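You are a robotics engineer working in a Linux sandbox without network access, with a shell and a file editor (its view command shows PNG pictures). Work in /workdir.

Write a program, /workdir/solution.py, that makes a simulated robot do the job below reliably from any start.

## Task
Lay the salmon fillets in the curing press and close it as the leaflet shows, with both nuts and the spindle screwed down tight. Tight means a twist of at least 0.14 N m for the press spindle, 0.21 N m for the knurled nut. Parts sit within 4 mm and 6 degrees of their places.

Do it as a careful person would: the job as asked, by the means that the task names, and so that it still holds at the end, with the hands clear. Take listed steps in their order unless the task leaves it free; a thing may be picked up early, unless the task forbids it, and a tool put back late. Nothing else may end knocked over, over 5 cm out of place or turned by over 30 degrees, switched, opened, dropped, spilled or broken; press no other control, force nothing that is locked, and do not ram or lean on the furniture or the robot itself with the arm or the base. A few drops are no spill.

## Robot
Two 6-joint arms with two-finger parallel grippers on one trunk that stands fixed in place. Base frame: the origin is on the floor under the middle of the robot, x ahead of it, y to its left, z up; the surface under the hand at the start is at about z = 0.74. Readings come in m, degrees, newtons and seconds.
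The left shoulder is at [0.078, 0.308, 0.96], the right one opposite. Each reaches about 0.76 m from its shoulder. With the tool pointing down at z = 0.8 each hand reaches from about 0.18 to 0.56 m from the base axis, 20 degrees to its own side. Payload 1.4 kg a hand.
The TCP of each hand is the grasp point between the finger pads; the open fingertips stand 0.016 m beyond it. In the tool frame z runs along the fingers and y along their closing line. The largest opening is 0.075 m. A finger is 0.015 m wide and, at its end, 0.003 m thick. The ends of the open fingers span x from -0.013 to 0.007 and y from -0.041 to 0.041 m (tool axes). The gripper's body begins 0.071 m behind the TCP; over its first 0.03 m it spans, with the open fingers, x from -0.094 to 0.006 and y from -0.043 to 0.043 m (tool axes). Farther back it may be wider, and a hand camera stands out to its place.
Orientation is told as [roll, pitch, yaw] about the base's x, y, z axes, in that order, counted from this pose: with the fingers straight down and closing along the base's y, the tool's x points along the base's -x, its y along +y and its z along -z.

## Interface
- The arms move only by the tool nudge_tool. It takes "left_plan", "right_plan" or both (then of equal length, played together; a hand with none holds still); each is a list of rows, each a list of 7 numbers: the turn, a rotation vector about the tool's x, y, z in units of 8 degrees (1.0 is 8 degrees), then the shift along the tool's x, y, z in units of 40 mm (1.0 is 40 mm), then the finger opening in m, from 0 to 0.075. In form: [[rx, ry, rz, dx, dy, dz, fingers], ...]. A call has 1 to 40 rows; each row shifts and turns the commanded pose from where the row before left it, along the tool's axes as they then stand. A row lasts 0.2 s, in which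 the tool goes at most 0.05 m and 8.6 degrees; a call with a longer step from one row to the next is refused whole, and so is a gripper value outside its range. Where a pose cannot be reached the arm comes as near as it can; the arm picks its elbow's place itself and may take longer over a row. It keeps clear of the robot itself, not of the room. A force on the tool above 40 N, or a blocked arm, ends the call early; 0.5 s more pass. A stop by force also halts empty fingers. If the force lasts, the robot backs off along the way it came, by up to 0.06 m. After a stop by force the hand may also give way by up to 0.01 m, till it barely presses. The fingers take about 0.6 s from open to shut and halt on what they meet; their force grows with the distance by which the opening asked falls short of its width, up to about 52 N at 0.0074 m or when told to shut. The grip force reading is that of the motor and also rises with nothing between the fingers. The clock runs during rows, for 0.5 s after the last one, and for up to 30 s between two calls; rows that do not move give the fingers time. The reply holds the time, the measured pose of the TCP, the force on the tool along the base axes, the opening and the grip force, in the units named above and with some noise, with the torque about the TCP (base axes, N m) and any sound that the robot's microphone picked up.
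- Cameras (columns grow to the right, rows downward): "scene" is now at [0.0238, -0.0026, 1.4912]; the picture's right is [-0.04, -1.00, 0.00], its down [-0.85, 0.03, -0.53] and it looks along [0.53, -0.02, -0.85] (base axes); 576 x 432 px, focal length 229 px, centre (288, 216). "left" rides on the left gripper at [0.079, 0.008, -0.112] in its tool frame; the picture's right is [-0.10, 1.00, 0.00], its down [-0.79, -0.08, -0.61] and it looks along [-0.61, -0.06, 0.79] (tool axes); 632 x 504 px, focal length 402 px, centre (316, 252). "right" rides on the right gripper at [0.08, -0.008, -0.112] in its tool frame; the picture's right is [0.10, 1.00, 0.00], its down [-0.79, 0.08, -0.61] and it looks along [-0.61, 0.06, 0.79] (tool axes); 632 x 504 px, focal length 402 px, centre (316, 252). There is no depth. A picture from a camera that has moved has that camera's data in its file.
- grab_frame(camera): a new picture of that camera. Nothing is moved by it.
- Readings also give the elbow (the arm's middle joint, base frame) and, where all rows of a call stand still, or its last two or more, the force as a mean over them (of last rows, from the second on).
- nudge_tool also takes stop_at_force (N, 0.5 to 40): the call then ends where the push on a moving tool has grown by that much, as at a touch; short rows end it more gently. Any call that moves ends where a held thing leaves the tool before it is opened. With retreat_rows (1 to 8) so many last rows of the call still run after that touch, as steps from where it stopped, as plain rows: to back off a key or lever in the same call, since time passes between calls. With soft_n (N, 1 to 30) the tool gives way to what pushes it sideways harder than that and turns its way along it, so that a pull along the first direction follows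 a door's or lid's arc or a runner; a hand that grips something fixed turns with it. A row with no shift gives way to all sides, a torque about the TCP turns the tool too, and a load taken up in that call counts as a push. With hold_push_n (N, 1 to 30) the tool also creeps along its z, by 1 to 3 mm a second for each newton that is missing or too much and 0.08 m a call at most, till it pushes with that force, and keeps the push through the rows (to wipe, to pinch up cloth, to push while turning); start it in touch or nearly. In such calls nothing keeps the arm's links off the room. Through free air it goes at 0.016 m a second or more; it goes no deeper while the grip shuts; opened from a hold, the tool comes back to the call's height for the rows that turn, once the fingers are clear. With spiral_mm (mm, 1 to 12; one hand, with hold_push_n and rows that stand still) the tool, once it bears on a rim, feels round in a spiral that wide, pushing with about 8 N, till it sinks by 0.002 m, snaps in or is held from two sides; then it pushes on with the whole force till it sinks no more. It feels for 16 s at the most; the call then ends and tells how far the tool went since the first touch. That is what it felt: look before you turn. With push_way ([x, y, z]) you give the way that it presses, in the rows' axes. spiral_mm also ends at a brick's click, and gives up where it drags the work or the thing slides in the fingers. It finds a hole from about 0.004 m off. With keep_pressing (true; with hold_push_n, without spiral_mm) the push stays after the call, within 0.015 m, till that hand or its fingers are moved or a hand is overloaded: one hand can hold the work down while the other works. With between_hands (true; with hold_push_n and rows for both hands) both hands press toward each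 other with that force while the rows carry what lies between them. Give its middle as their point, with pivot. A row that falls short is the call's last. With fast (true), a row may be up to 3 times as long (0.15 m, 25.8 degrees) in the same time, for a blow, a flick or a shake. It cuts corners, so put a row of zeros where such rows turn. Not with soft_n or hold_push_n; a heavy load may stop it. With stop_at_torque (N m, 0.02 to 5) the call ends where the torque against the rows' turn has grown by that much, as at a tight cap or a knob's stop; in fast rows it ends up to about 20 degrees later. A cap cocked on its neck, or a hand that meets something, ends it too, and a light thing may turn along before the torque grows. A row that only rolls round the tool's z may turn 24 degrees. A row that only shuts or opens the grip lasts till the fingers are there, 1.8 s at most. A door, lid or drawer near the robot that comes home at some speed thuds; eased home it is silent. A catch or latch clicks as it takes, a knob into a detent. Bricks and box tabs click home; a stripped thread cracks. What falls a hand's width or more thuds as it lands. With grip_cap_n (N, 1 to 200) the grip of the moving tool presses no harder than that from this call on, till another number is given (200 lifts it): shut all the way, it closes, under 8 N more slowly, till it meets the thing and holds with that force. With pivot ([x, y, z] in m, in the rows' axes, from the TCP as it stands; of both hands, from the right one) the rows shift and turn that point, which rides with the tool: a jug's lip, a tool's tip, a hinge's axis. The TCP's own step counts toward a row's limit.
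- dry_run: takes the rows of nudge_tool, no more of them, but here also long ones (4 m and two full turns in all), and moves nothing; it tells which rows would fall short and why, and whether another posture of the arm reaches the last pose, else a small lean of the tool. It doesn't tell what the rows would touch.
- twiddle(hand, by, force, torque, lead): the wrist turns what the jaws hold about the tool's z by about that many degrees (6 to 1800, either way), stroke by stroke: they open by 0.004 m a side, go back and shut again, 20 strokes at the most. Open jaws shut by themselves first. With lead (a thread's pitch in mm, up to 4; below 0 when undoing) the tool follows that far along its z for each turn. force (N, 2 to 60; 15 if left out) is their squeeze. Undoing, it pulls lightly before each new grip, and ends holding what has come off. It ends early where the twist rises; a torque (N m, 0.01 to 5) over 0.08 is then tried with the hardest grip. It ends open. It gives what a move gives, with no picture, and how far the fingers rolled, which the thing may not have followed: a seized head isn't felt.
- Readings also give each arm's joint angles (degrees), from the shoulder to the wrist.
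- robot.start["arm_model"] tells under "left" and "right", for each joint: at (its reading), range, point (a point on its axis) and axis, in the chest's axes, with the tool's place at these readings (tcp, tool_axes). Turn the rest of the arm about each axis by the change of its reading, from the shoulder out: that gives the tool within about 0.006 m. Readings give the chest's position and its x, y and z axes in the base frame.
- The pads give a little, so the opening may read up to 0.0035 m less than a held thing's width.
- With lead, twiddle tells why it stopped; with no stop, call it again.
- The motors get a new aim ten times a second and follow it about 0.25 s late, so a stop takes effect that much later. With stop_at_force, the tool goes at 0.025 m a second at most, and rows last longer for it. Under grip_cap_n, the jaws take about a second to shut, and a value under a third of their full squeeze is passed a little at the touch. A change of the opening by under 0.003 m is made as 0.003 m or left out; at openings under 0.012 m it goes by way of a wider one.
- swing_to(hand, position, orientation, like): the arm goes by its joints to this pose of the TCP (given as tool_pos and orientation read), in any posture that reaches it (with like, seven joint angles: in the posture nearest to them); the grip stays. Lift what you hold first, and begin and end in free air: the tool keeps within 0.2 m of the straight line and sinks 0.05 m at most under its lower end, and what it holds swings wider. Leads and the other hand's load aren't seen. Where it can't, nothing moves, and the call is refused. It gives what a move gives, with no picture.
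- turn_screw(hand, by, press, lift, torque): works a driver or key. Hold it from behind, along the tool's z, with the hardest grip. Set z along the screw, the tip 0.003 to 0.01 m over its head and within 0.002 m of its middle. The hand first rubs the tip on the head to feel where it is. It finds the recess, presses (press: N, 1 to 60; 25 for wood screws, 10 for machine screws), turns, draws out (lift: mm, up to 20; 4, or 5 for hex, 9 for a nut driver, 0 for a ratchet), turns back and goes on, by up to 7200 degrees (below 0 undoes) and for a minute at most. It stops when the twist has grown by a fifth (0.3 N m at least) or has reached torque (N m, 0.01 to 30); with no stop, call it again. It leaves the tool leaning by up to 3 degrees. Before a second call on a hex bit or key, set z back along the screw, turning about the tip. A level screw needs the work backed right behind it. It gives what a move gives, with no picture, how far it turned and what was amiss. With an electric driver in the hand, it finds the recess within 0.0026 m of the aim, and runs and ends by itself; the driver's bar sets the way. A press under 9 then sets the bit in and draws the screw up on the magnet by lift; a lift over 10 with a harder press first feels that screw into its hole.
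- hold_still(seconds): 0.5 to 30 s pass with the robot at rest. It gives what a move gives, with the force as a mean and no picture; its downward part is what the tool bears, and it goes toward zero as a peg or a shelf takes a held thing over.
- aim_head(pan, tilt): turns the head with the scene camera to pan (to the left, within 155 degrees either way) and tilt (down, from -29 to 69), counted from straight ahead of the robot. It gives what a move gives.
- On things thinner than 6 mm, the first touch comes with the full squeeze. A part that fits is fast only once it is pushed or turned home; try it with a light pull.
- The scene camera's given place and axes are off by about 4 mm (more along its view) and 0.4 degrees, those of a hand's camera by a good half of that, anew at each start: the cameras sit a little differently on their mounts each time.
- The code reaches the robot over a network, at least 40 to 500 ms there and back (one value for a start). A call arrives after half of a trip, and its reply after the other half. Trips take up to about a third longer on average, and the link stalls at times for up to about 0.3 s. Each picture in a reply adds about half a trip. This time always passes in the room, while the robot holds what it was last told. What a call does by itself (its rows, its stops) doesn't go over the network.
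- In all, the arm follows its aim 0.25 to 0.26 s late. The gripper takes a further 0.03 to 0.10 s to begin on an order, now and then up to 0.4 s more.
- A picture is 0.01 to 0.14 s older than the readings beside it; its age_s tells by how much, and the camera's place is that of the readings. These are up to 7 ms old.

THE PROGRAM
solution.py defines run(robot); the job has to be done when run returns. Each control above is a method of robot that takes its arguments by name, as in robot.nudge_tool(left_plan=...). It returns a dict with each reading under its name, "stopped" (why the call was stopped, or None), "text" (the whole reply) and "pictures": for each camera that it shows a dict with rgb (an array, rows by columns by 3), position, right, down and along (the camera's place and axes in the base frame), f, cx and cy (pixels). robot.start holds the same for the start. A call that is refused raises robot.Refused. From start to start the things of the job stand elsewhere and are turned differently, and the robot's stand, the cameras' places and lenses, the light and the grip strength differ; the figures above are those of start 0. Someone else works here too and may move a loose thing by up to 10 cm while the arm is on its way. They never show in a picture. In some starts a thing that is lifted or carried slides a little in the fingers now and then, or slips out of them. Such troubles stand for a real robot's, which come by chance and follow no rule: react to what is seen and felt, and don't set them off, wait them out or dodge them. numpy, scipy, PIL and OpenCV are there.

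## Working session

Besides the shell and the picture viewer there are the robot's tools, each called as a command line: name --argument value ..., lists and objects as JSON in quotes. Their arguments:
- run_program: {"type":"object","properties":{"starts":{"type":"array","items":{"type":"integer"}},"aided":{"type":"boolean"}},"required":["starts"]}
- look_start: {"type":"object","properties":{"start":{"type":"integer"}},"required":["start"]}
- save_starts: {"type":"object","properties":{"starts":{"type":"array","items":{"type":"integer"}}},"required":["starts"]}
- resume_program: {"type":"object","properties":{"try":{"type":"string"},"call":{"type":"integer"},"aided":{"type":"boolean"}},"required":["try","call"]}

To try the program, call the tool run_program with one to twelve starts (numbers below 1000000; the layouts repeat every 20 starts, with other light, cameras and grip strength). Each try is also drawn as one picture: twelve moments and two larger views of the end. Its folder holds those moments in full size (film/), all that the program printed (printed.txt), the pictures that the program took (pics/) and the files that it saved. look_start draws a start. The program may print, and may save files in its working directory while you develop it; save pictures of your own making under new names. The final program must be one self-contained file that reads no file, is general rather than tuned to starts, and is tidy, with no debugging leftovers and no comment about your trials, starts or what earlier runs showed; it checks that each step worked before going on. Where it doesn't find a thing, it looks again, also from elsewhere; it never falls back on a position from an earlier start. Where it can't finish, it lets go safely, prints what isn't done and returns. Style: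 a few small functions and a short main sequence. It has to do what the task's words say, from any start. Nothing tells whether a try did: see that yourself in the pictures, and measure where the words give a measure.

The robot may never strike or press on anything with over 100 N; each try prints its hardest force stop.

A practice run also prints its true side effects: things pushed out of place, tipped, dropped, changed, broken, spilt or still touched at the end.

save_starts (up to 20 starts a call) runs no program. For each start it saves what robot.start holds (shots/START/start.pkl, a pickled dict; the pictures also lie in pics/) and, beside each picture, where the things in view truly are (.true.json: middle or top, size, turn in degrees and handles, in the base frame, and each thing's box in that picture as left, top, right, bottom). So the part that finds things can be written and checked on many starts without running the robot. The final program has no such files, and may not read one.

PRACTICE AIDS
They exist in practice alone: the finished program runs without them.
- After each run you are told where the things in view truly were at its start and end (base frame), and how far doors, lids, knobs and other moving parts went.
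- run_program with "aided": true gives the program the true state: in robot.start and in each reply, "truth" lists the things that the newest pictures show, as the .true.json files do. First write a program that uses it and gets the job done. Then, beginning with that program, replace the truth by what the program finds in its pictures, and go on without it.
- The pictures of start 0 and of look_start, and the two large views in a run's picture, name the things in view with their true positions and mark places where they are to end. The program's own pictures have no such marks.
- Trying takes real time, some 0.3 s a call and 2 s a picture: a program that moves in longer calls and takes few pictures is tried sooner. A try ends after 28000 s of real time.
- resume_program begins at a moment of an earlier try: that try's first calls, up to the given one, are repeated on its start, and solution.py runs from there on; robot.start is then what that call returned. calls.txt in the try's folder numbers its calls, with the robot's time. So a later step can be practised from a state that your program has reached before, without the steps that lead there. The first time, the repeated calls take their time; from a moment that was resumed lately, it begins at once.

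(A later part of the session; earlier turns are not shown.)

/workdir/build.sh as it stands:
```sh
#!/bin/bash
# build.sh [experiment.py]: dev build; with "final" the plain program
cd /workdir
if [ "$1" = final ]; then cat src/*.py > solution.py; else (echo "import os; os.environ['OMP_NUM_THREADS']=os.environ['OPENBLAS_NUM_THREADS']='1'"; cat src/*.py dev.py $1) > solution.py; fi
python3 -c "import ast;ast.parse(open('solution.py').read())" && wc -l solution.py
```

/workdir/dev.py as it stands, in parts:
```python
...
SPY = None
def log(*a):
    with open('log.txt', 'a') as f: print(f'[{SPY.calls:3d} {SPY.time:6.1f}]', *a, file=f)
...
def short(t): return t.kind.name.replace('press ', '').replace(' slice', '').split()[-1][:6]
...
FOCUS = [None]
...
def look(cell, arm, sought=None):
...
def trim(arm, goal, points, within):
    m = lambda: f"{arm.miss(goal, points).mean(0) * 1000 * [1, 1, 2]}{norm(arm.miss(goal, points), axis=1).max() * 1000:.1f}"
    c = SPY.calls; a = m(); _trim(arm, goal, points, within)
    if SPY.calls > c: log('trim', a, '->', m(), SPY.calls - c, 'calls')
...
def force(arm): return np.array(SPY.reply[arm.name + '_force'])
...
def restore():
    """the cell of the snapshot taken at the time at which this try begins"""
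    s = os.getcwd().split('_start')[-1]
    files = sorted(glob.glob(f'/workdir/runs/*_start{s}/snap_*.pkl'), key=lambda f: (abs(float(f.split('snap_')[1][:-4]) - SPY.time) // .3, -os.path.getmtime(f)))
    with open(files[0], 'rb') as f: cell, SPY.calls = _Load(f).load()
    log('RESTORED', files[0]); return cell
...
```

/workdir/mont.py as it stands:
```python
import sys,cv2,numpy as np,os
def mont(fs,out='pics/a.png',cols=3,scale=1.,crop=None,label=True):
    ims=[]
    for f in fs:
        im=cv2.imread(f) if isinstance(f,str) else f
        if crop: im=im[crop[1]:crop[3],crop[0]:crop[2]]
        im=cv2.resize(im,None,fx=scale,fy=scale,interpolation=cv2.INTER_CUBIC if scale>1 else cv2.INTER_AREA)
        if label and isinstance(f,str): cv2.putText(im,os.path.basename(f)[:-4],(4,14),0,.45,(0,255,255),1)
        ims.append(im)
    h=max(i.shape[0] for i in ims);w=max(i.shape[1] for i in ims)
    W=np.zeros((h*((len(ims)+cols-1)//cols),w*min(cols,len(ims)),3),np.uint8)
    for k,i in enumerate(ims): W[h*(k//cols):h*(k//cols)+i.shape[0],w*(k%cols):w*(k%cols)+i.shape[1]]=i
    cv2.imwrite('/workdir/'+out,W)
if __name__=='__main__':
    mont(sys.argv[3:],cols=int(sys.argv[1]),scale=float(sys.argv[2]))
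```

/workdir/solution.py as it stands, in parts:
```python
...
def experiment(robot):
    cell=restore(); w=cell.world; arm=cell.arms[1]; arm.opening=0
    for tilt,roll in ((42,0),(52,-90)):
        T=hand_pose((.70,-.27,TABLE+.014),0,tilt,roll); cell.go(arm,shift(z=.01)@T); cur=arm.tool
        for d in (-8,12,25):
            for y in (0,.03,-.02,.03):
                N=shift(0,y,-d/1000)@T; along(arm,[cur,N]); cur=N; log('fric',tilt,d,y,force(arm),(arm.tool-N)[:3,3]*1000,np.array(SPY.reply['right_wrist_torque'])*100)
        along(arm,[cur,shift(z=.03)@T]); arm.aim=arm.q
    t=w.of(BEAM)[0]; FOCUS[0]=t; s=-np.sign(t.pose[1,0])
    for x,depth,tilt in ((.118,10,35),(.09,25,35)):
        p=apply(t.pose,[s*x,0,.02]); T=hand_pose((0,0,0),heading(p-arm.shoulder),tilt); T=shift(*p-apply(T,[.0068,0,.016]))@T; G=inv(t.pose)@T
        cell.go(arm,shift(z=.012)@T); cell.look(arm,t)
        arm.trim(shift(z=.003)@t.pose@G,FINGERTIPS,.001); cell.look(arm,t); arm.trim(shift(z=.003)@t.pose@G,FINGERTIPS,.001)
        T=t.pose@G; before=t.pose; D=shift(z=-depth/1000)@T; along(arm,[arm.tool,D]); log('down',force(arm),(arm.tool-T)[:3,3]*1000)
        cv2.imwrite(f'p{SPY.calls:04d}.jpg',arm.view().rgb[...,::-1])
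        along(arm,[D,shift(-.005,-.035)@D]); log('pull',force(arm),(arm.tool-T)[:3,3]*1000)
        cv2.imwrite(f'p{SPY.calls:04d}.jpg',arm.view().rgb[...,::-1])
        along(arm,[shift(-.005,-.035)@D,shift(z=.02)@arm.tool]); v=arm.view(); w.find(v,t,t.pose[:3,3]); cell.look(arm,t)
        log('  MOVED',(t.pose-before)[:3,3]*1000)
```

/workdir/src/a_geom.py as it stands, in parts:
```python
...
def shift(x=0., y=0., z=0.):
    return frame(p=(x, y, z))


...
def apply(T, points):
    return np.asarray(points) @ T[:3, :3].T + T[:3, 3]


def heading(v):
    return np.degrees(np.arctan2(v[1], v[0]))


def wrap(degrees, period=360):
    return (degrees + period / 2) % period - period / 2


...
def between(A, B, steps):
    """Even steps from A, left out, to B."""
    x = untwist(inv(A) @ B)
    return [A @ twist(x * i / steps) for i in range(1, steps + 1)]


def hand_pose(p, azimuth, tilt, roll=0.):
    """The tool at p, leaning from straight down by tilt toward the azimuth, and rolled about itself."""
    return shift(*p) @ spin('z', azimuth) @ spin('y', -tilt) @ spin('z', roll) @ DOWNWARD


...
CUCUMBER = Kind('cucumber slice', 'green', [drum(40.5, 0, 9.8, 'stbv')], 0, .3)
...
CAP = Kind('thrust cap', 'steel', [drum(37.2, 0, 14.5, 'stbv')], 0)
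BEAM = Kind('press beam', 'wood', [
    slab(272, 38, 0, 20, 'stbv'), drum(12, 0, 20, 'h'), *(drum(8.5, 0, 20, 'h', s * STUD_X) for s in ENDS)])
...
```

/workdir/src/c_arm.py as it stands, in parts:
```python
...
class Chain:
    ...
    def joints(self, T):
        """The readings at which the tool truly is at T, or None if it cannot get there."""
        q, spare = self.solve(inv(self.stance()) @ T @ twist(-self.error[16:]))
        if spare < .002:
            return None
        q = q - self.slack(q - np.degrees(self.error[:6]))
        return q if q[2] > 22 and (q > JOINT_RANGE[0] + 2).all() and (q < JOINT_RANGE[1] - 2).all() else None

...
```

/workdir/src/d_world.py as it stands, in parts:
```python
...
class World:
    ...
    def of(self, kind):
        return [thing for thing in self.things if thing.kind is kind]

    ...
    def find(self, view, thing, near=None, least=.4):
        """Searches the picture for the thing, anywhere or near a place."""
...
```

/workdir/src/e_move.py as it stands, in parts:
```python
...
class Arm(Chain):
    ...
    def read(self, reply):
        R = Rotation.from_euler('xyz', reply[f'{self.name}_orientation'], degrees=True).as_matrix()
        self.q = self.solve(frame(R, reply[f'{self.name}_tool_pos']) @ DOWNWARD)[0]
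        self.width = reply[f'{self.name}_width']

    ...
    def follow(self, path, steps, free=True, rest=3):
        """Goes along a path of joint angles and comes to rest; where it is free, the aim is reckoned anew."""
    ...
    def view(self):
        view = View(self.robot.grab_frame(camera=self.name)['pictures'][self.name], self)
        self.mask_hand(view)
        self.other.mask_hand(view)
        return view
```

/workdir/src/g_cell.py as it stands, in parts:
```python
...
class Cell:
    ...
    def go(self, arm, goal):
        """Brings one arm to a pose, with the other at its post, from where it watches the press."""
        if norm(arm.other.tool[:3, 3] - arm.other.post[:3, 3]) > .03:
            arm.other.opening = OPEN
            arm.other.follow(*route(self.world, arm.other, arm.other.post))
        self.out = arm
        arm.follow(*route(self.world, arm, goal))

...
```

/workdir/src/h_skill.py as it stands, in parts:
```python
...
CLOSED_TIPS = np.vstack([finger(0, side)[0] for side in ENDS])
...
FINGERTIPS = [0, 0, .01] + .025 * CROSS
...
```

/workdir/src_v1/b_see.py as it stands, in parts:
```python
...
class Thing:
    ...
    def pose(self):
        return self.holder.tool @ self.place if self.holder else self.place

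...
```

resume_program --try "runs/010_start0" --call 32 --aided true

```text
start 0: the program ran to its end; ended at 82 s after 4 calls; force stops 0; side effects: none; picture: runs/011_start0/film.png
truly, at the start (base frame, m): press base middle [0.483, 0.052, 0.822], turned -92.0 degrees; curing dish middle [0.41, 0.313, 0.758], turned -88.0 degrees; drain rack middle [0.551, 0.307, 0.769], turned -94.0 degrees; salmon fillet middle [0.419, -0.144, 0.761], turned -96.0 degrees; lemon slice middle [0.6, -0.437, 0.745], turned -83.0 degrees; cucumber slice middle [0.79, -0.255, 0.745], turned 90.0 degrees; salmon fillet middle [0.426, -0.273, 0.761], turned -150.0 degrees; lemon slice middle [0.347, -0.438, 0.745], turned 117.0 degrees; cucumber slice middle [0.475, -0.418, 0.745], turned 26.0 degrees; juniper sachet middle [0.367, 0.023, 0.749], turned -174.0 degrees; press plate middle [0.589, -0.182, 0.753], turned -172.0 degrees; press beam middle [0.637, 0.065, 0.75], turned -92.0 degrees; collar middle [0.554, 0.467, 0.744], turned 6.0 degrees; collar middle [0.649, 0.298, 0.744], turned -110.0 degrees; press spindle middle [0.728, -0.151, 0.756], turned -171.0 degrees; knurled nut middle [0.362, 0.144, 0.748], turned 136.0 degrees
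truly, at the end (base frame, m): press base middle [0.483, 0.052, 0.822], turned -92.0 degrees; curing dish middle [0.41, 0.313, 0.758], turned -88.0 degrees; drain rack middle [0.551, 0.307, 0.769], turned -94.0 degrees; salmon fillet middle [0.419, -0.144, 0.761], turned -96.0 degrees; lemon slice middle [0.6, -0.437, 0.745], turned -83.0 degrees; cucumber slice middle [0.79, -0.255, 0.745], turned 90.0 degrees; salmon fillet middle [0.426, -0.273, 0.761], turned -150.0 degrees; juniper sachet middle [0.367, 0.023, 0.749], turned -174.0 degrees; press plate middle [0.589, -0.182, 0.753], turned -172.0 degrees; thrust cap middle [0.546, -0.3, 0.748], turned -104.0 degrees; press beam middle [0.637, 0.065, 0.75], turned -92.0 degrees; collar middle [0.554, 0.467, 0.744], turned 6.0 degrees; collar middle [0.649, 0.298, 0.744], turned -110.0 degrees; press spindle middle [0.728, -0.151, 0.756], turned -171.0 degrees; knurled nut middle [0.362, 0.144, 0.748], turned 136.0 degrees; knurled nut middle [0.356, -0.058, 0.748], turned 17.0 degrees
ng
    arm.q=arm.joints(poses[0]); arm.follow([arm.joints(X) for A,B in zip(poses,poses[1:]) for X in between(A,B,4)],step,False)
                                ~~~~~~~~~~^^^^^^^^^^^^^^^^^^^^^^^^^^^^^^^^^^^^^^^^^^^^^^^^^^^^^^^^^^^^^^^^^^^^^^^^^^^^^^^^^^^^
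  File "solution.py", line 821, in follow
    aims = self.paced(path, steps)
  File "solution.py", line 807, in paced
    for q in np.linspace(fine[-1], goal, 2 + int(abs(goal - fine[-1]).max() / 3))[1:]:
                                                     ~~~~~^~~~~~~~~~
TypeError: unsupported operand type(s) for -: 'NoneType' and 'float'
```

```bash
cd /workdir && sed -i 's/hand_pose((.73,-.40,TABLE+.014),-9,tilt,roll)/hand_pose((.70,-.27,TABLE+.014),0,tilt,roll)/; s/((45,0),(57,-90))/((42,0),(52,-90))/' x3.py && ./build.sh x3.py
```

```text
1346 solution.py
```

resume_program --try "runs/010_start0" --call 32 --aided true

```text
start 0: the program ran to its end; ended at 104 s after 11 calls; force stops 1, the hardest at 42 N; side effects: none; picture: runs/012_start0/film.png
truly, at the start (base frame, m): press base middle [0.483, 0.052, 0.822], turned -92.0 degrees; curing dish middle [0.41, 0.313, 0.758], turned -88.0 degrees; drain rack middle [0.551, 0.307, 0.769], turned -94.0 degrees; salmon fillet middle [0.419, -0.144, 0.761], turned -96.0 degrees; lemon slice middle [0.6, -0.437, 0.745], turned -83.0 degrees; cucumber slice middle [0.79, -0.255, 0.745], turned 90.0 degrees; salmon fillet middle [0.426, -0.273, 0.761], turned -150.0 degrees; lemon slice middle [0.347, -0.438, 0.745], turned 117.0 degrees; cucumber slice middle [0.475, -0.418, 0.745], turned 26.0 degrees; juniper sachet middle [0.367, 0.023, 0.749], turned -174.0 degrees; press plate middle [0.589, -0.182, 0.753], turned -172.0 degrees; press beam middle [0.637, 0.065, 0.75], turned -92.0 degrees; collar middle [0.554, 0.467, 0.744], turned 6.0 degrees; collar middle [0.649, 0.298, 0.744], turned -110.0 degrees; press spindle middle [0.728, -0.151, 0.756], turned -171.0 degrees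; knurled nut middle [0.362, 0.144, 0.748], turned 136.0 degrees
truly, at the end (base frame, m): press base middle [0.483, 0.052, 0.822], turned -92.0 degrees; curing dish middle [0.41, 0.313, 0.758], turned -88.0 degrees; drain rack middle [0.551, 0.307, 0.769], turned -94.0 degrees; salmon fillet middle [0.419, -0.144, 0.761], turned -96.0 degrees; cucumber slice middle [0.79, -0.255, 0.745], turned 90.0 degrees; salmon fillet middle [0.426, -0.273, 0.761], turned -150.0 degrees; juniper sachet middle [0.367, 0.023, 0.749], turned -174.0 degrees; press plate middle [0.589, -0.182, 0.753], turned -172.0 degrees; thrust cap middle [0.546, -0.3, 0.748], turned -104.0 degrees; press beam middle [0.637, 0.065, 0.75], turned -92.0 degrees; collar middle [0.554, 0.467, 0.744], turned 6.0 degrees; collar middle [0.649, 0.298, 0.744], turned -110.0 degrees; press spindle middle [0.728, -0.151, 0.756], turned -171.0 degrees; knurled nut middle [0.362, 0.144, 0.748], turned 136.0 degrees; knurled nut middle [0.356, -0.058, 0.748], turned 17.0 degrees; spindle block middle [0.632, -0.35, 0.757], turned -90.0 degrees
, line 1326, in along
    arm.q=arm.joints(poses[0]); arm.follow([arm.joints(X) for A,B in zip(poses,poses[1:]) for X in between(A,B,4)],step,False)
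                                ~~~~~~~~~~^^^^^^^^^^^^^^^^^^^^^^^^^^^^^^^^^^^^^^^^^^^^^^^^^^^^^^^^^^^^^^^^^^^^^^^^^^^^^^^^^^^^
  File "solution.py", line 824, in follow
    raise Trouble(f'the {self.name} arm was stopped: {reply["stopped"]}')
<run_path>.Trouble: the right arm was stopped: stopped in row 9 (right hand): the force on the tool passed its limit at 42 N (the readings are from after the stop); the commanded pose is now the measured one
```

```bash
cd /workdir && cut -c1-200 runs/012_start0/log.txt | head -20; tail -2 runs/012_start0/calls_full.txt | cut -c1-900; ls runs/012_start0/film
```

```text
[ 32   69.7] RESTORED /workdir/runs/010_start0/snap_69.7.pkl
[ 35   79.1] fric 42 -8 0 [-6.8 -0.6  1.7] [-0.7 -0.3 -0.3] [0. 2. 7.]
[ 36   81.8] fric 42 -8 0.03 [-2.6 -0.5  1.2] [-0.5  1.4 -0. ] [-1. -3.  9.]
[ 37   85.3] fric 42 -8 -0.02 [ 5.9  0.1 -1. ] [1.9 4.7 0.6] [5. 3. 4.]
[ 38   88.7] fric 42 -8 0.03 [3.9 0.1 3.8] [-1.2  0.4 -1.1] [ 0. 10.  5.]
[ 39   91.6] fric 42 12 0 [-13.2   3.9  24.1] [-1.2 21.5 13.6] [ 5. 28. -5.]
[ 40   94.3] fric 42 12 0.03 [-14.8  -1.   23.1] [-1.7 -0.3 13.4] [ 2. 24.  6.]
[ 41   97.7] fric 42 12 -0.02 [-7.5  8.2 17.9] [ 0.6 36.5 15.2] [ 7. 18. -6.]
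[ 42  101.2] fric 42 12 0.03 [-15.2  -1.3  24.4] [-0.2 -0.9 13.4] [-6. 23.  8.]
[ 43  103.5]    ! nudge_tool stops so far: 1, the hardest at 42 N | stopped in row 9 (right hand): the force on the tool passed its limit at 42 N (the readings are from after the stop); the commanded 
[ 43  103.5] Traceback (most recent call last):
  File "solution.py", line 1322, in run
    try: experiment(SPY)
         ~~~~~~~~~~^^^^^
  File "solution.py", line 1334, in experiment
    N=shift(0,y,-d/1000)@T; along(arm,[cur,N]); cur=N; log('fric',tilt,d,y,force(arm),(arm.tool-N)[:3,3]*1000,np.array(SPY.reply['right_wrist_torque'])*100)
                            ~~~~~^^^^^^^^^^^^^
  File "solution.py", line 1326, in along
    arm.q=arm.joints(poses[0]); arm.follow([arm.joints(X) for A,B in zip(poses,poses[1:]) for X in between(A,B,4)],step,False)
                                ~~~~~~~~~~^^^^^^^^^^^^^^^^^^^^^^^^^^^^^^^^^^^^^^^^^^^^^^^^^^^^^^^^^^^^^^^^^^^^^^^^^^^^^^^^^^^^
43 nudge_tool {'right_plan': 10} 
    time: 103.5 | left_tool_pos: [0.3815, 0.2638, 1.0145] | left_orientation: [-1.7, -42.2, -63.0] | left_force: [-0.1, -0.8, 0.8] | left_mean force: [-0.29, 0.44, 1.07] | left_wrist_torque: [-0.04, -0.02, -0.02] | left_width: 0.075 | left_grasp_force: 0.0 | left_joint angles: [-7.2, 0.3, 0.0, 100.1, 64.6, 50.1, -65.4] | left_elbow: [0.0811, 0.303, 1.2239] | right_tool_pos: [0.7008, -0.242, 0.758] | right_orientation: [9.1, -43.2, -5.9] | right_force: [-11.5, -0.6, 11.9] | right_mean force: [-21.59, 3.13, 33.25] | right_wrist_torque: [0.01, 0.08, 0.01] | right_width: 0.0 | right_grasp_force: 0.1 | right_joint angles: [4.1, 71.4, 0.0, 51.6, 13.1, 87.9, 7.3] | right_elbow: [0.3291, -0.2809, 1.0442] | right joints allow a turn about the tool's z of: [110.0, -120.0] | chest position: [-0.0002,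 0.0, 0.9602] | chest axes: [[1.0, 0.0, 0.0004], [0.0, 1.0, -0.0001], [-0.0004, 0.0001, 1.0]] | head
00_67s.png
01_74s.png
02_74s.png
03_82s.png
04_82s.png
05_89s.png
06_89s.png
07_94s.png
08_94s.png
09_101s.png
10_101s.png
11_104s.png
```

```bash
cd /workdir && cat > x3.py <<'E'
def along(arm,poses,step=.005):
    arm.q=arm.joints(poses[0]); arm.follow([arm.joints(X) for A,B in zip(poses,poses[1:]) for X in between(A,B,4)],step,False)
def drag(cell,t,p,tilt,roll,depth,ways,aside=0):
    w=cell.world; arm=cell.arms[1]; arm.opening=0; FOCUS[0]=t
    T=hand_pose((0,0,0),heading(p-arm.shoulder)+aside,tilt,roll); tips=apply(T,CLOSED_TIPS); T=shift(*p-tips[tips[:,2]<tips[:,2].min()+.0005].mean(0))@T; G=inv(t.pose)@T
    log('DRAG',short(t),p*1000,tilt,roll,depth,arm.joints(T))
    if arm.joints(shift(z=.012)@T) is None: return
    cell.go(arm,shift(z=.012)@T); cell.look(arm,t)
    arm.trim(shift(z=.004)@t.pose@G,FINGERTIPS,.0012); cell.look(arm,t); arm.trim(shift(z=.004)@t.pose@G,FINGERTIPS,.0012)
    T=t.pose@G; before=t.pose; D=shift(z=-depth/1000)@T; along(arm,[arm.tool,D]); log('down',force(arm),(arm.tool-T)[:3,3]*1000)
    cv2.imwrite(f'p{SPY.calls:04d}.jpg',arm.view().rgb[...,::-1])
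    for way in ways:
        along(arm,[D,shift(*way)@D],.008); D=shift(*way)@D; log('pull',force(arm),(arm.tool-T)[:3,3]*1000)
    cv2.imwrite(f'p{SPY.calls:04d}.jpg',arm.view().rgb[...,::-1])
    along(arm,[D,shift(z=.02)@arm.tool]); v=arm.view(); log(w.find(v,t,t.pose[:3,3])); cell.look(arm,t)
    log('  MOVED',(t.pose-before)[:3,3]*1000, round(wrap(heading(t.pose[:3,0])-heading(before[:3,0]),180)))
def experiment(robot):
    cell=restore(); w=cell.world; arm=cell.arms[1]
    inward=lambda t: (arm.shoulder-t.pose[:3,3])*[1,1,0]/norm((arm.shoulder-t.pose[:3,3])[:2])
    t=max(w.of(CUCUMBER),key=lambda t:t.pose[0,3])
    drag(cell,t,apply(t.pose,[0,0,.01])-inward(t)*.018,64,-90,3,[inward(t)*.025]*2)
    drag(cell,t,apply(t.pose,[0,0,.01])-inward(t)*.030,58,-90,4,[inward(t)*.025]*2)
    t=w.of(CAP)[0]
    drag(cell,t,apply(t.pose,[0,0,.0145])-inward(t)*.030,58,-90,4,[inward(t)*.015]*2)
    t=w.of(BEAM)[0]; s=-np.sign(t.pose[1,0])
    drag(cell,t,apply(t.pose,[s*.118,0,.02]),35,0,6,[(0,-.02,0),(.02,-.02,0)])
    drag(cell,t,apply(t.pose,[s*.118,0,.02]),48,0,6,[(.02,-.02,0),(-.025,0,0)])
E
./build.sh x3.py
```

```text
1351 solution.py
```

resume_program --try "runs/010_start0" --call 32 --aided true

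```text
start 0: the program ran to its end; ended at 74 s after 1 calls; force stops 0; side effects: none; picture: runs/013_start0/film.png
truly, at the start (base frame, m): press base middle [0.483, 0.052, 0.822], turned -92.0 degrees; curing dish middle [0.41, 0.313, 0.758], turned -88.0 degrees; drain rack middle [0.551, 0.307, 0.769], turned -94.0 degrees; salmon fillet middle [0.419, -0.144, 0.761], turned -96.0 degrees; lemon slice middle [0.6, -0.437, 0.745], turned -83.0 degrees; cucumber slice middle [0.79, -0.255, 0.745], turned 90.0 degrees; salmon fillet middle [0.426, -0.273, 0.761], turned -150.0 degrees; lemon slice middle [0.347, -0.438, 0.745], turned 117.0 degrees; cucumber slice middle [0.475, -0.418, 0.745], turned 26.0 degrees; juniper sachet middle [0.367, 0.023, 0.749], turned -174.0 degrees; press plate middle [0.589, -0.182, 0.753], turned -172.0 degrees; press beam middle [0.637, 0.065, 0.75], turned -92.0 degrees; collar middle [0.554, 0.467, 0.744], turned 6.0 degrees; collar middle [0.649, 0.298, 0.744], turned -110.0 degrees; press spindle middle [0.728, -0.151, 0.756], turned -171.0 degrees; knurled nut middle [0.362, 0.144, 0.748], turned 136.0 degrees
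truly, at the end (base frame, m): press base middle [0.483, 0.052, 0.822], turned -92.0 degrees; curing dish middle [0.41, 0.313, 0.758], turned -88.0 degrees; drain rack middle [0.551, 0.307, 0.769], turned -94.0 degrees; salmon fillet middle [0.419, -0.144, 0.761], turned -96.0 degrees; lemon slice middle [0.6, -0.437, 0.745], turned -83.0 degrees; cucumber slice middle [0.79, -0.255, 0.745], turned 90.0 degrees; salmon fillet middle [0.426, -0.273, 0.761], turned -150.0 degrees; lemon slice middle [0.347, -0.438, 0.745], turned 117.0 degrees; cucumber slice middle [0.475, -0.418, 0.745], turned 26.0 degrees; juniper sachet middle [0.367, 0.023, 0.749], turned -174.0 degrees; press plate middle [0.589, -0.182, 0.753], turned -172.0 degrees; thrust cap middle [0.546, -0.3, 0.748], turned -104.0 degrees; press beam middle [0.637, 0.065, 0.75], turned -92.0 degrees; collar middle [0.554, 0.467, 0.744], turned 6.0 degrees; collar middle [0.649, 0.298, 0.744], turned -110.0 degrees; press spindle middle [0.728, -0.151, 0.756], turned -171.0 degrees
 line 1345, in experiment
    drag(cell,t,apply(t.pose,[0,0,.01])-inward(t)*.018,64,-90,3,[inward(t)*.025]*2)
    ~~~~^^^^^^^^^^^^^^^^^^^^^^^^^^^^^^^^^^^^^^^^^^^^^^^^^^^^^^^^^^^^^^^^^^^^^^^^^^^
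  File "solution.py", line 1332, in drag
    cell.go(arm,shift(z=.012)@T); cell.look(arm,t)
    ~~~~~~~^^^^^^^^^^^^^^^^^^^^^
  File "solution.py", line 1105, in go
    arm.follow(*route(self.world, arm, goal))
                ~~~~~^^^^^^^^^^^^^^^^^^^^^^^
  File "solution.py", line 1071, in route
    raise Trouble(f'the {arm.name} arm has no clear way')
<run_path>.Trouble: the right arm has no clear way
```

```bash
cd /workdir && cut -c1-160 runs/013_start0/log.txt | grep -v 'trim'; python3 mont.py 4 .7 runs/013_start0/p0*.jpg
```

```text
[ 32   69.7] RESTORED /workdir/runs/010_start0/snap_69.7.pkl
[ 32   69.7] DRAG cucumb [ 811.5 -253.3  749.9] 64 -90 3 [-1.1 92.8 30.6 -8.9 86.3 90.9]
[ 33   74.3] Traceback (most recent call last):
  File "solution.py", line 1322, in run
    try: experiment(SPY)
         ~~~~~~~~~~^^^^^
  File "solution.py", line 1345, in experiment
    drag(cell,t,apply(t.pose,[0,0,.01])-inward(t)*.018,64,-90,3,[inward(t)*.025]*2)
    ~~~~^^^^^^^^^^^^^^^^^^^^^^^^^^^^^^^^^^^^^^^^^^^^^^^^^^^^^^^^^^^^^^^^^^^^^^^^^^^
  File "solution.py", line 1332, in drag
    cell.go(arm,shift(z=.012)@T); cell.look(arm,t)
    ~~~~~~~^^^^^^^^^^^^^^^^^^^^^
  File "solution.py", line 1105, in go
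    arm.follow(*route(self.world, arm, goal))
                ~~~~~^^^^^^^^^^^^^^^^^^^^^^^
  File "solution.py", line 1071, in route
    raise Trouble(f'the {arm.name} arm has no clear way')
<run_path>.Trouble: the right arm has no clear way

[ 33   74.3] END cpu 1[ WARN:0@0.008] global loadsave.cpp:275 findDecoder imread_('runs/013_start0/p0*.jpg'): can't open/read file: check file path/integrity
Traceback (most recent call last):
  File "/workdir/mont.py", line 15, in <module>
    mont(sys.argv[3:],cols=int(sys.argv[1]),scale=float(sys.argv[2]))
    ~~~~^^^^^^^^^^^^^^^^^^^^^^^^^^^^^^^^^^^^^^^^^^^^^^^^^^^^^^^^^^^^^
  File "/workdir/mont.py", line 7, in mont
    im=cv2.resize(im,None,fx=scale,fy=scale,interpolation=cv2.INTER_CUBIC if scale>1 else cv2.INTER_AREA)
cv2.error: OpenCV(4.12.0) /io/opencv/modules/imgproc/src/resize.cpp:4208: error: (-215:Assertion failed) !ssize.empty() in function 'resize'
```

```bash
cd /workdir && python3 - <<'E'
s=open('x3.py').read()
s=s.replace("inward(t)*.018,64,-90","inward(t)*.012,60,90").replace(",58,-90,",",58,90,")
s=s.replace("def drag(cell,t,p,tilt,roll,depth,ways,aside=0):","def drag(*a):\n    try: drag0(*a)\n    except Trouble as e: log('TROUBLE',e)\ndef drag0(cell,t,p,tilt,roll,depth,ways,aside=0):")
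open('x3.py','w').write(s)
E
./build.sh x3.py
```

```text
1354 solution.py
```

resume_program --try "runs/010_start0" --call 32 --aided true

```text
start 0: the program ran to its end; ended at 113 s after 29 calls; force stops 0; side effects: none; picture: runs/014_start0/film.png
truly, at the start (base frame, m): press base middle [0.483, 0.052, 0.822], turned -92.0 degrees; curing dish middle [0.41, 0.313, 0.758], turned -88.0 degrees; drain rack middle [0.551, 0.307, 0.769], turned -94.0 degrees; salmon fillet middle [0.419, -0.144, 0.761], turned -96.0 degrees; lemon slice middle [0.6, -0.437, 0.745], turned -83.0 degrees; cucumber slice middle [0.79, -0.255, 0.745], turned 90.0 degrees; salmon fillet middle [0.426, -0.273, 0.761], turned -150.0 degrees; lemon slice middle [0.347, -0.438, 0.745], turned 117.0 degrees; cucumber slice middle [0.475, -0.418, 0.745], turned 26.0 degrees; juniper sachet middle [0.367, 0.023, 0.749], turned -174.0 degrees; press plate middle [0.589, -0.182, 0.753], turned -172.0 degrees; press beam middle [0.637, 0.065, 0.75], turned -92.0 degrees; collar middle [0.554, 0.467, 0.744], turned 6.0 degrees; collar middle [0.649, 0.298, 0.744], turned -110.0 degrees; press spindle middle [0.728, -0.151, 0.756], turned -171.0 degrees; knurled nut middle [0.362, 0.144, 0.748], turned 136.0 degrees
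truly, at the end (base frame, m): press base middle [0.483, 0.052, 0.822], turned -92.0 degrees; curing dish middle [0.41, 0.313, 0.758], turned -88.0 degrees; drain rack middle [0.551, 0.307, 0.769], turned -94.0 degrees; salmon fillet middle [0.419, -0.144, 0.761], turned -96.0 degrees; cucumber slice middle [0.79, -0.255, 0.745], turned 90.0 degrees; salmon fillet middle [0.426, -0.273, 0.761], turned -150.0 degrees; juniper sachet middle [0.367, 0.023, 0.749], turned -174.0 degrees; press plate middle [0.589, -0.182, 0.753], turned -172.0 degrees; thrust cap middle [0.546, -0.3, 0.748], turned -104.0 degrees; press beam middle [0.65, 0.018, 0.75], turned -87.0 degrees; collar middle [0.554, 0.467, 0.744], turned 6.0 degrees; collar middle [0.649, 0.298, 0.744], turned -110.0 degrees; press spindle middle [0.728, -0.151, 0.756], turned -171.0 degrees; knurled nut middle [0.362, 0.144, 0.748], turned 136.0 degrees; knurled nut middle [0.356, -0.058, 0.748], turned 17.0 degrees; fish board middle [0.414, -0.239, 0.744], turned -93.0 degrees
```

```bash
cd /workdir && cut -c1-160 runs/014_start0/log.txt | grep -v 'trim'; python3 mont.py 4 .7 runs/014_start0/p0*.jpg
```

```text
[ 32   69.7] RESTORED /workdir/runs/010_start0/snap_69.7.pkl
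[ 32   69.7] DRAG cucumb [ 805.5 -253.7  749.9] 60 90 3 [  8.8  90.6  31.7  -3.8  95.2 -84.4]
[ 33   74.3] TROUBLE the right arm has no clear way
[ 33   74.3] DRAG cucumb [ 823.5 -252.6  749.9] 58 90 4 None
[ 33   74.3] DRAG cap [ 578.5 -300.9  754.5] 58 90 4 [  8.2  50.4 125.3 -54.9  97.7 -82.7]
[ 33   74.3] TROUBLE the right arm has no clear way
[ 33   74.3] DRAG beam [635.8 -52.7 759.9] 35 0 6 [23.8 70.7 44.6 28.3 90.8  3.3]
[ 35   78.8] look r 0.2s w0.0 beam 0.94 err[ 1. -0. -0.] tilt 1/0 | low:
[ 37   80.7] look r 0.2s w0.0 beam 0.94 err[ 1. -0. -0.] tilt 1/0 | low:
[ 38   83.0] down [3.7 1.9 5.8] [ 4.7  2.7 -2. ]
[ 40   85.2] pull [8.  4.6 0.2] [  5.3 -13.6  -1.3]
[ 41   87.3] pull [-7.2 -0.9  3.7] [ 21.9 -33.5  -1.8]
[ 44   90.0] True
[ 45   90.0] look r 0.2s w0.0 beam 0.92 err[1. 0. 0.] tilt 1/0 | low:
[ 45   90.0]   MOVED [  9.7 -29.5   0.2] 7
[ 45   90.0] DRAG beam [659.7 -81.5 760.1] 48 0 6 [20.4 61.4 70.3 -1.9 90.9  3.3]
[ 47   93.7] look r 0.2s w0.0 beam 0.94 err[ 1.  0. -0.] tilt 1/0 | low:
[ 49   95.6] look r 1.2s w0.0 beam 1.00 err[-1. -0. -0.] tilt 0/0 | low: spindl0.5
[ 54  104.6] down [-5.4 -2.7  3.3] [ 1.7  1.4 -3.2]
[ 56  106.9] pull [-0.3  2.   3.9] [ 21.3 -16.   -2.1]
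[ 57  109.0] pull [ 7.   2.2 -1.1] [ -1.2 -18.6  -1.5]
[ 60  111.7] True
[ 61  111.7] look r 0.2s w0.0 beam 0.93 err[-0. -0.  0.] tilt 0/0 | low:
[ 61  111.7]   MOVED [  3.3 -16.2   0.3] -2
[ 61  111.7] END cpu 6
```

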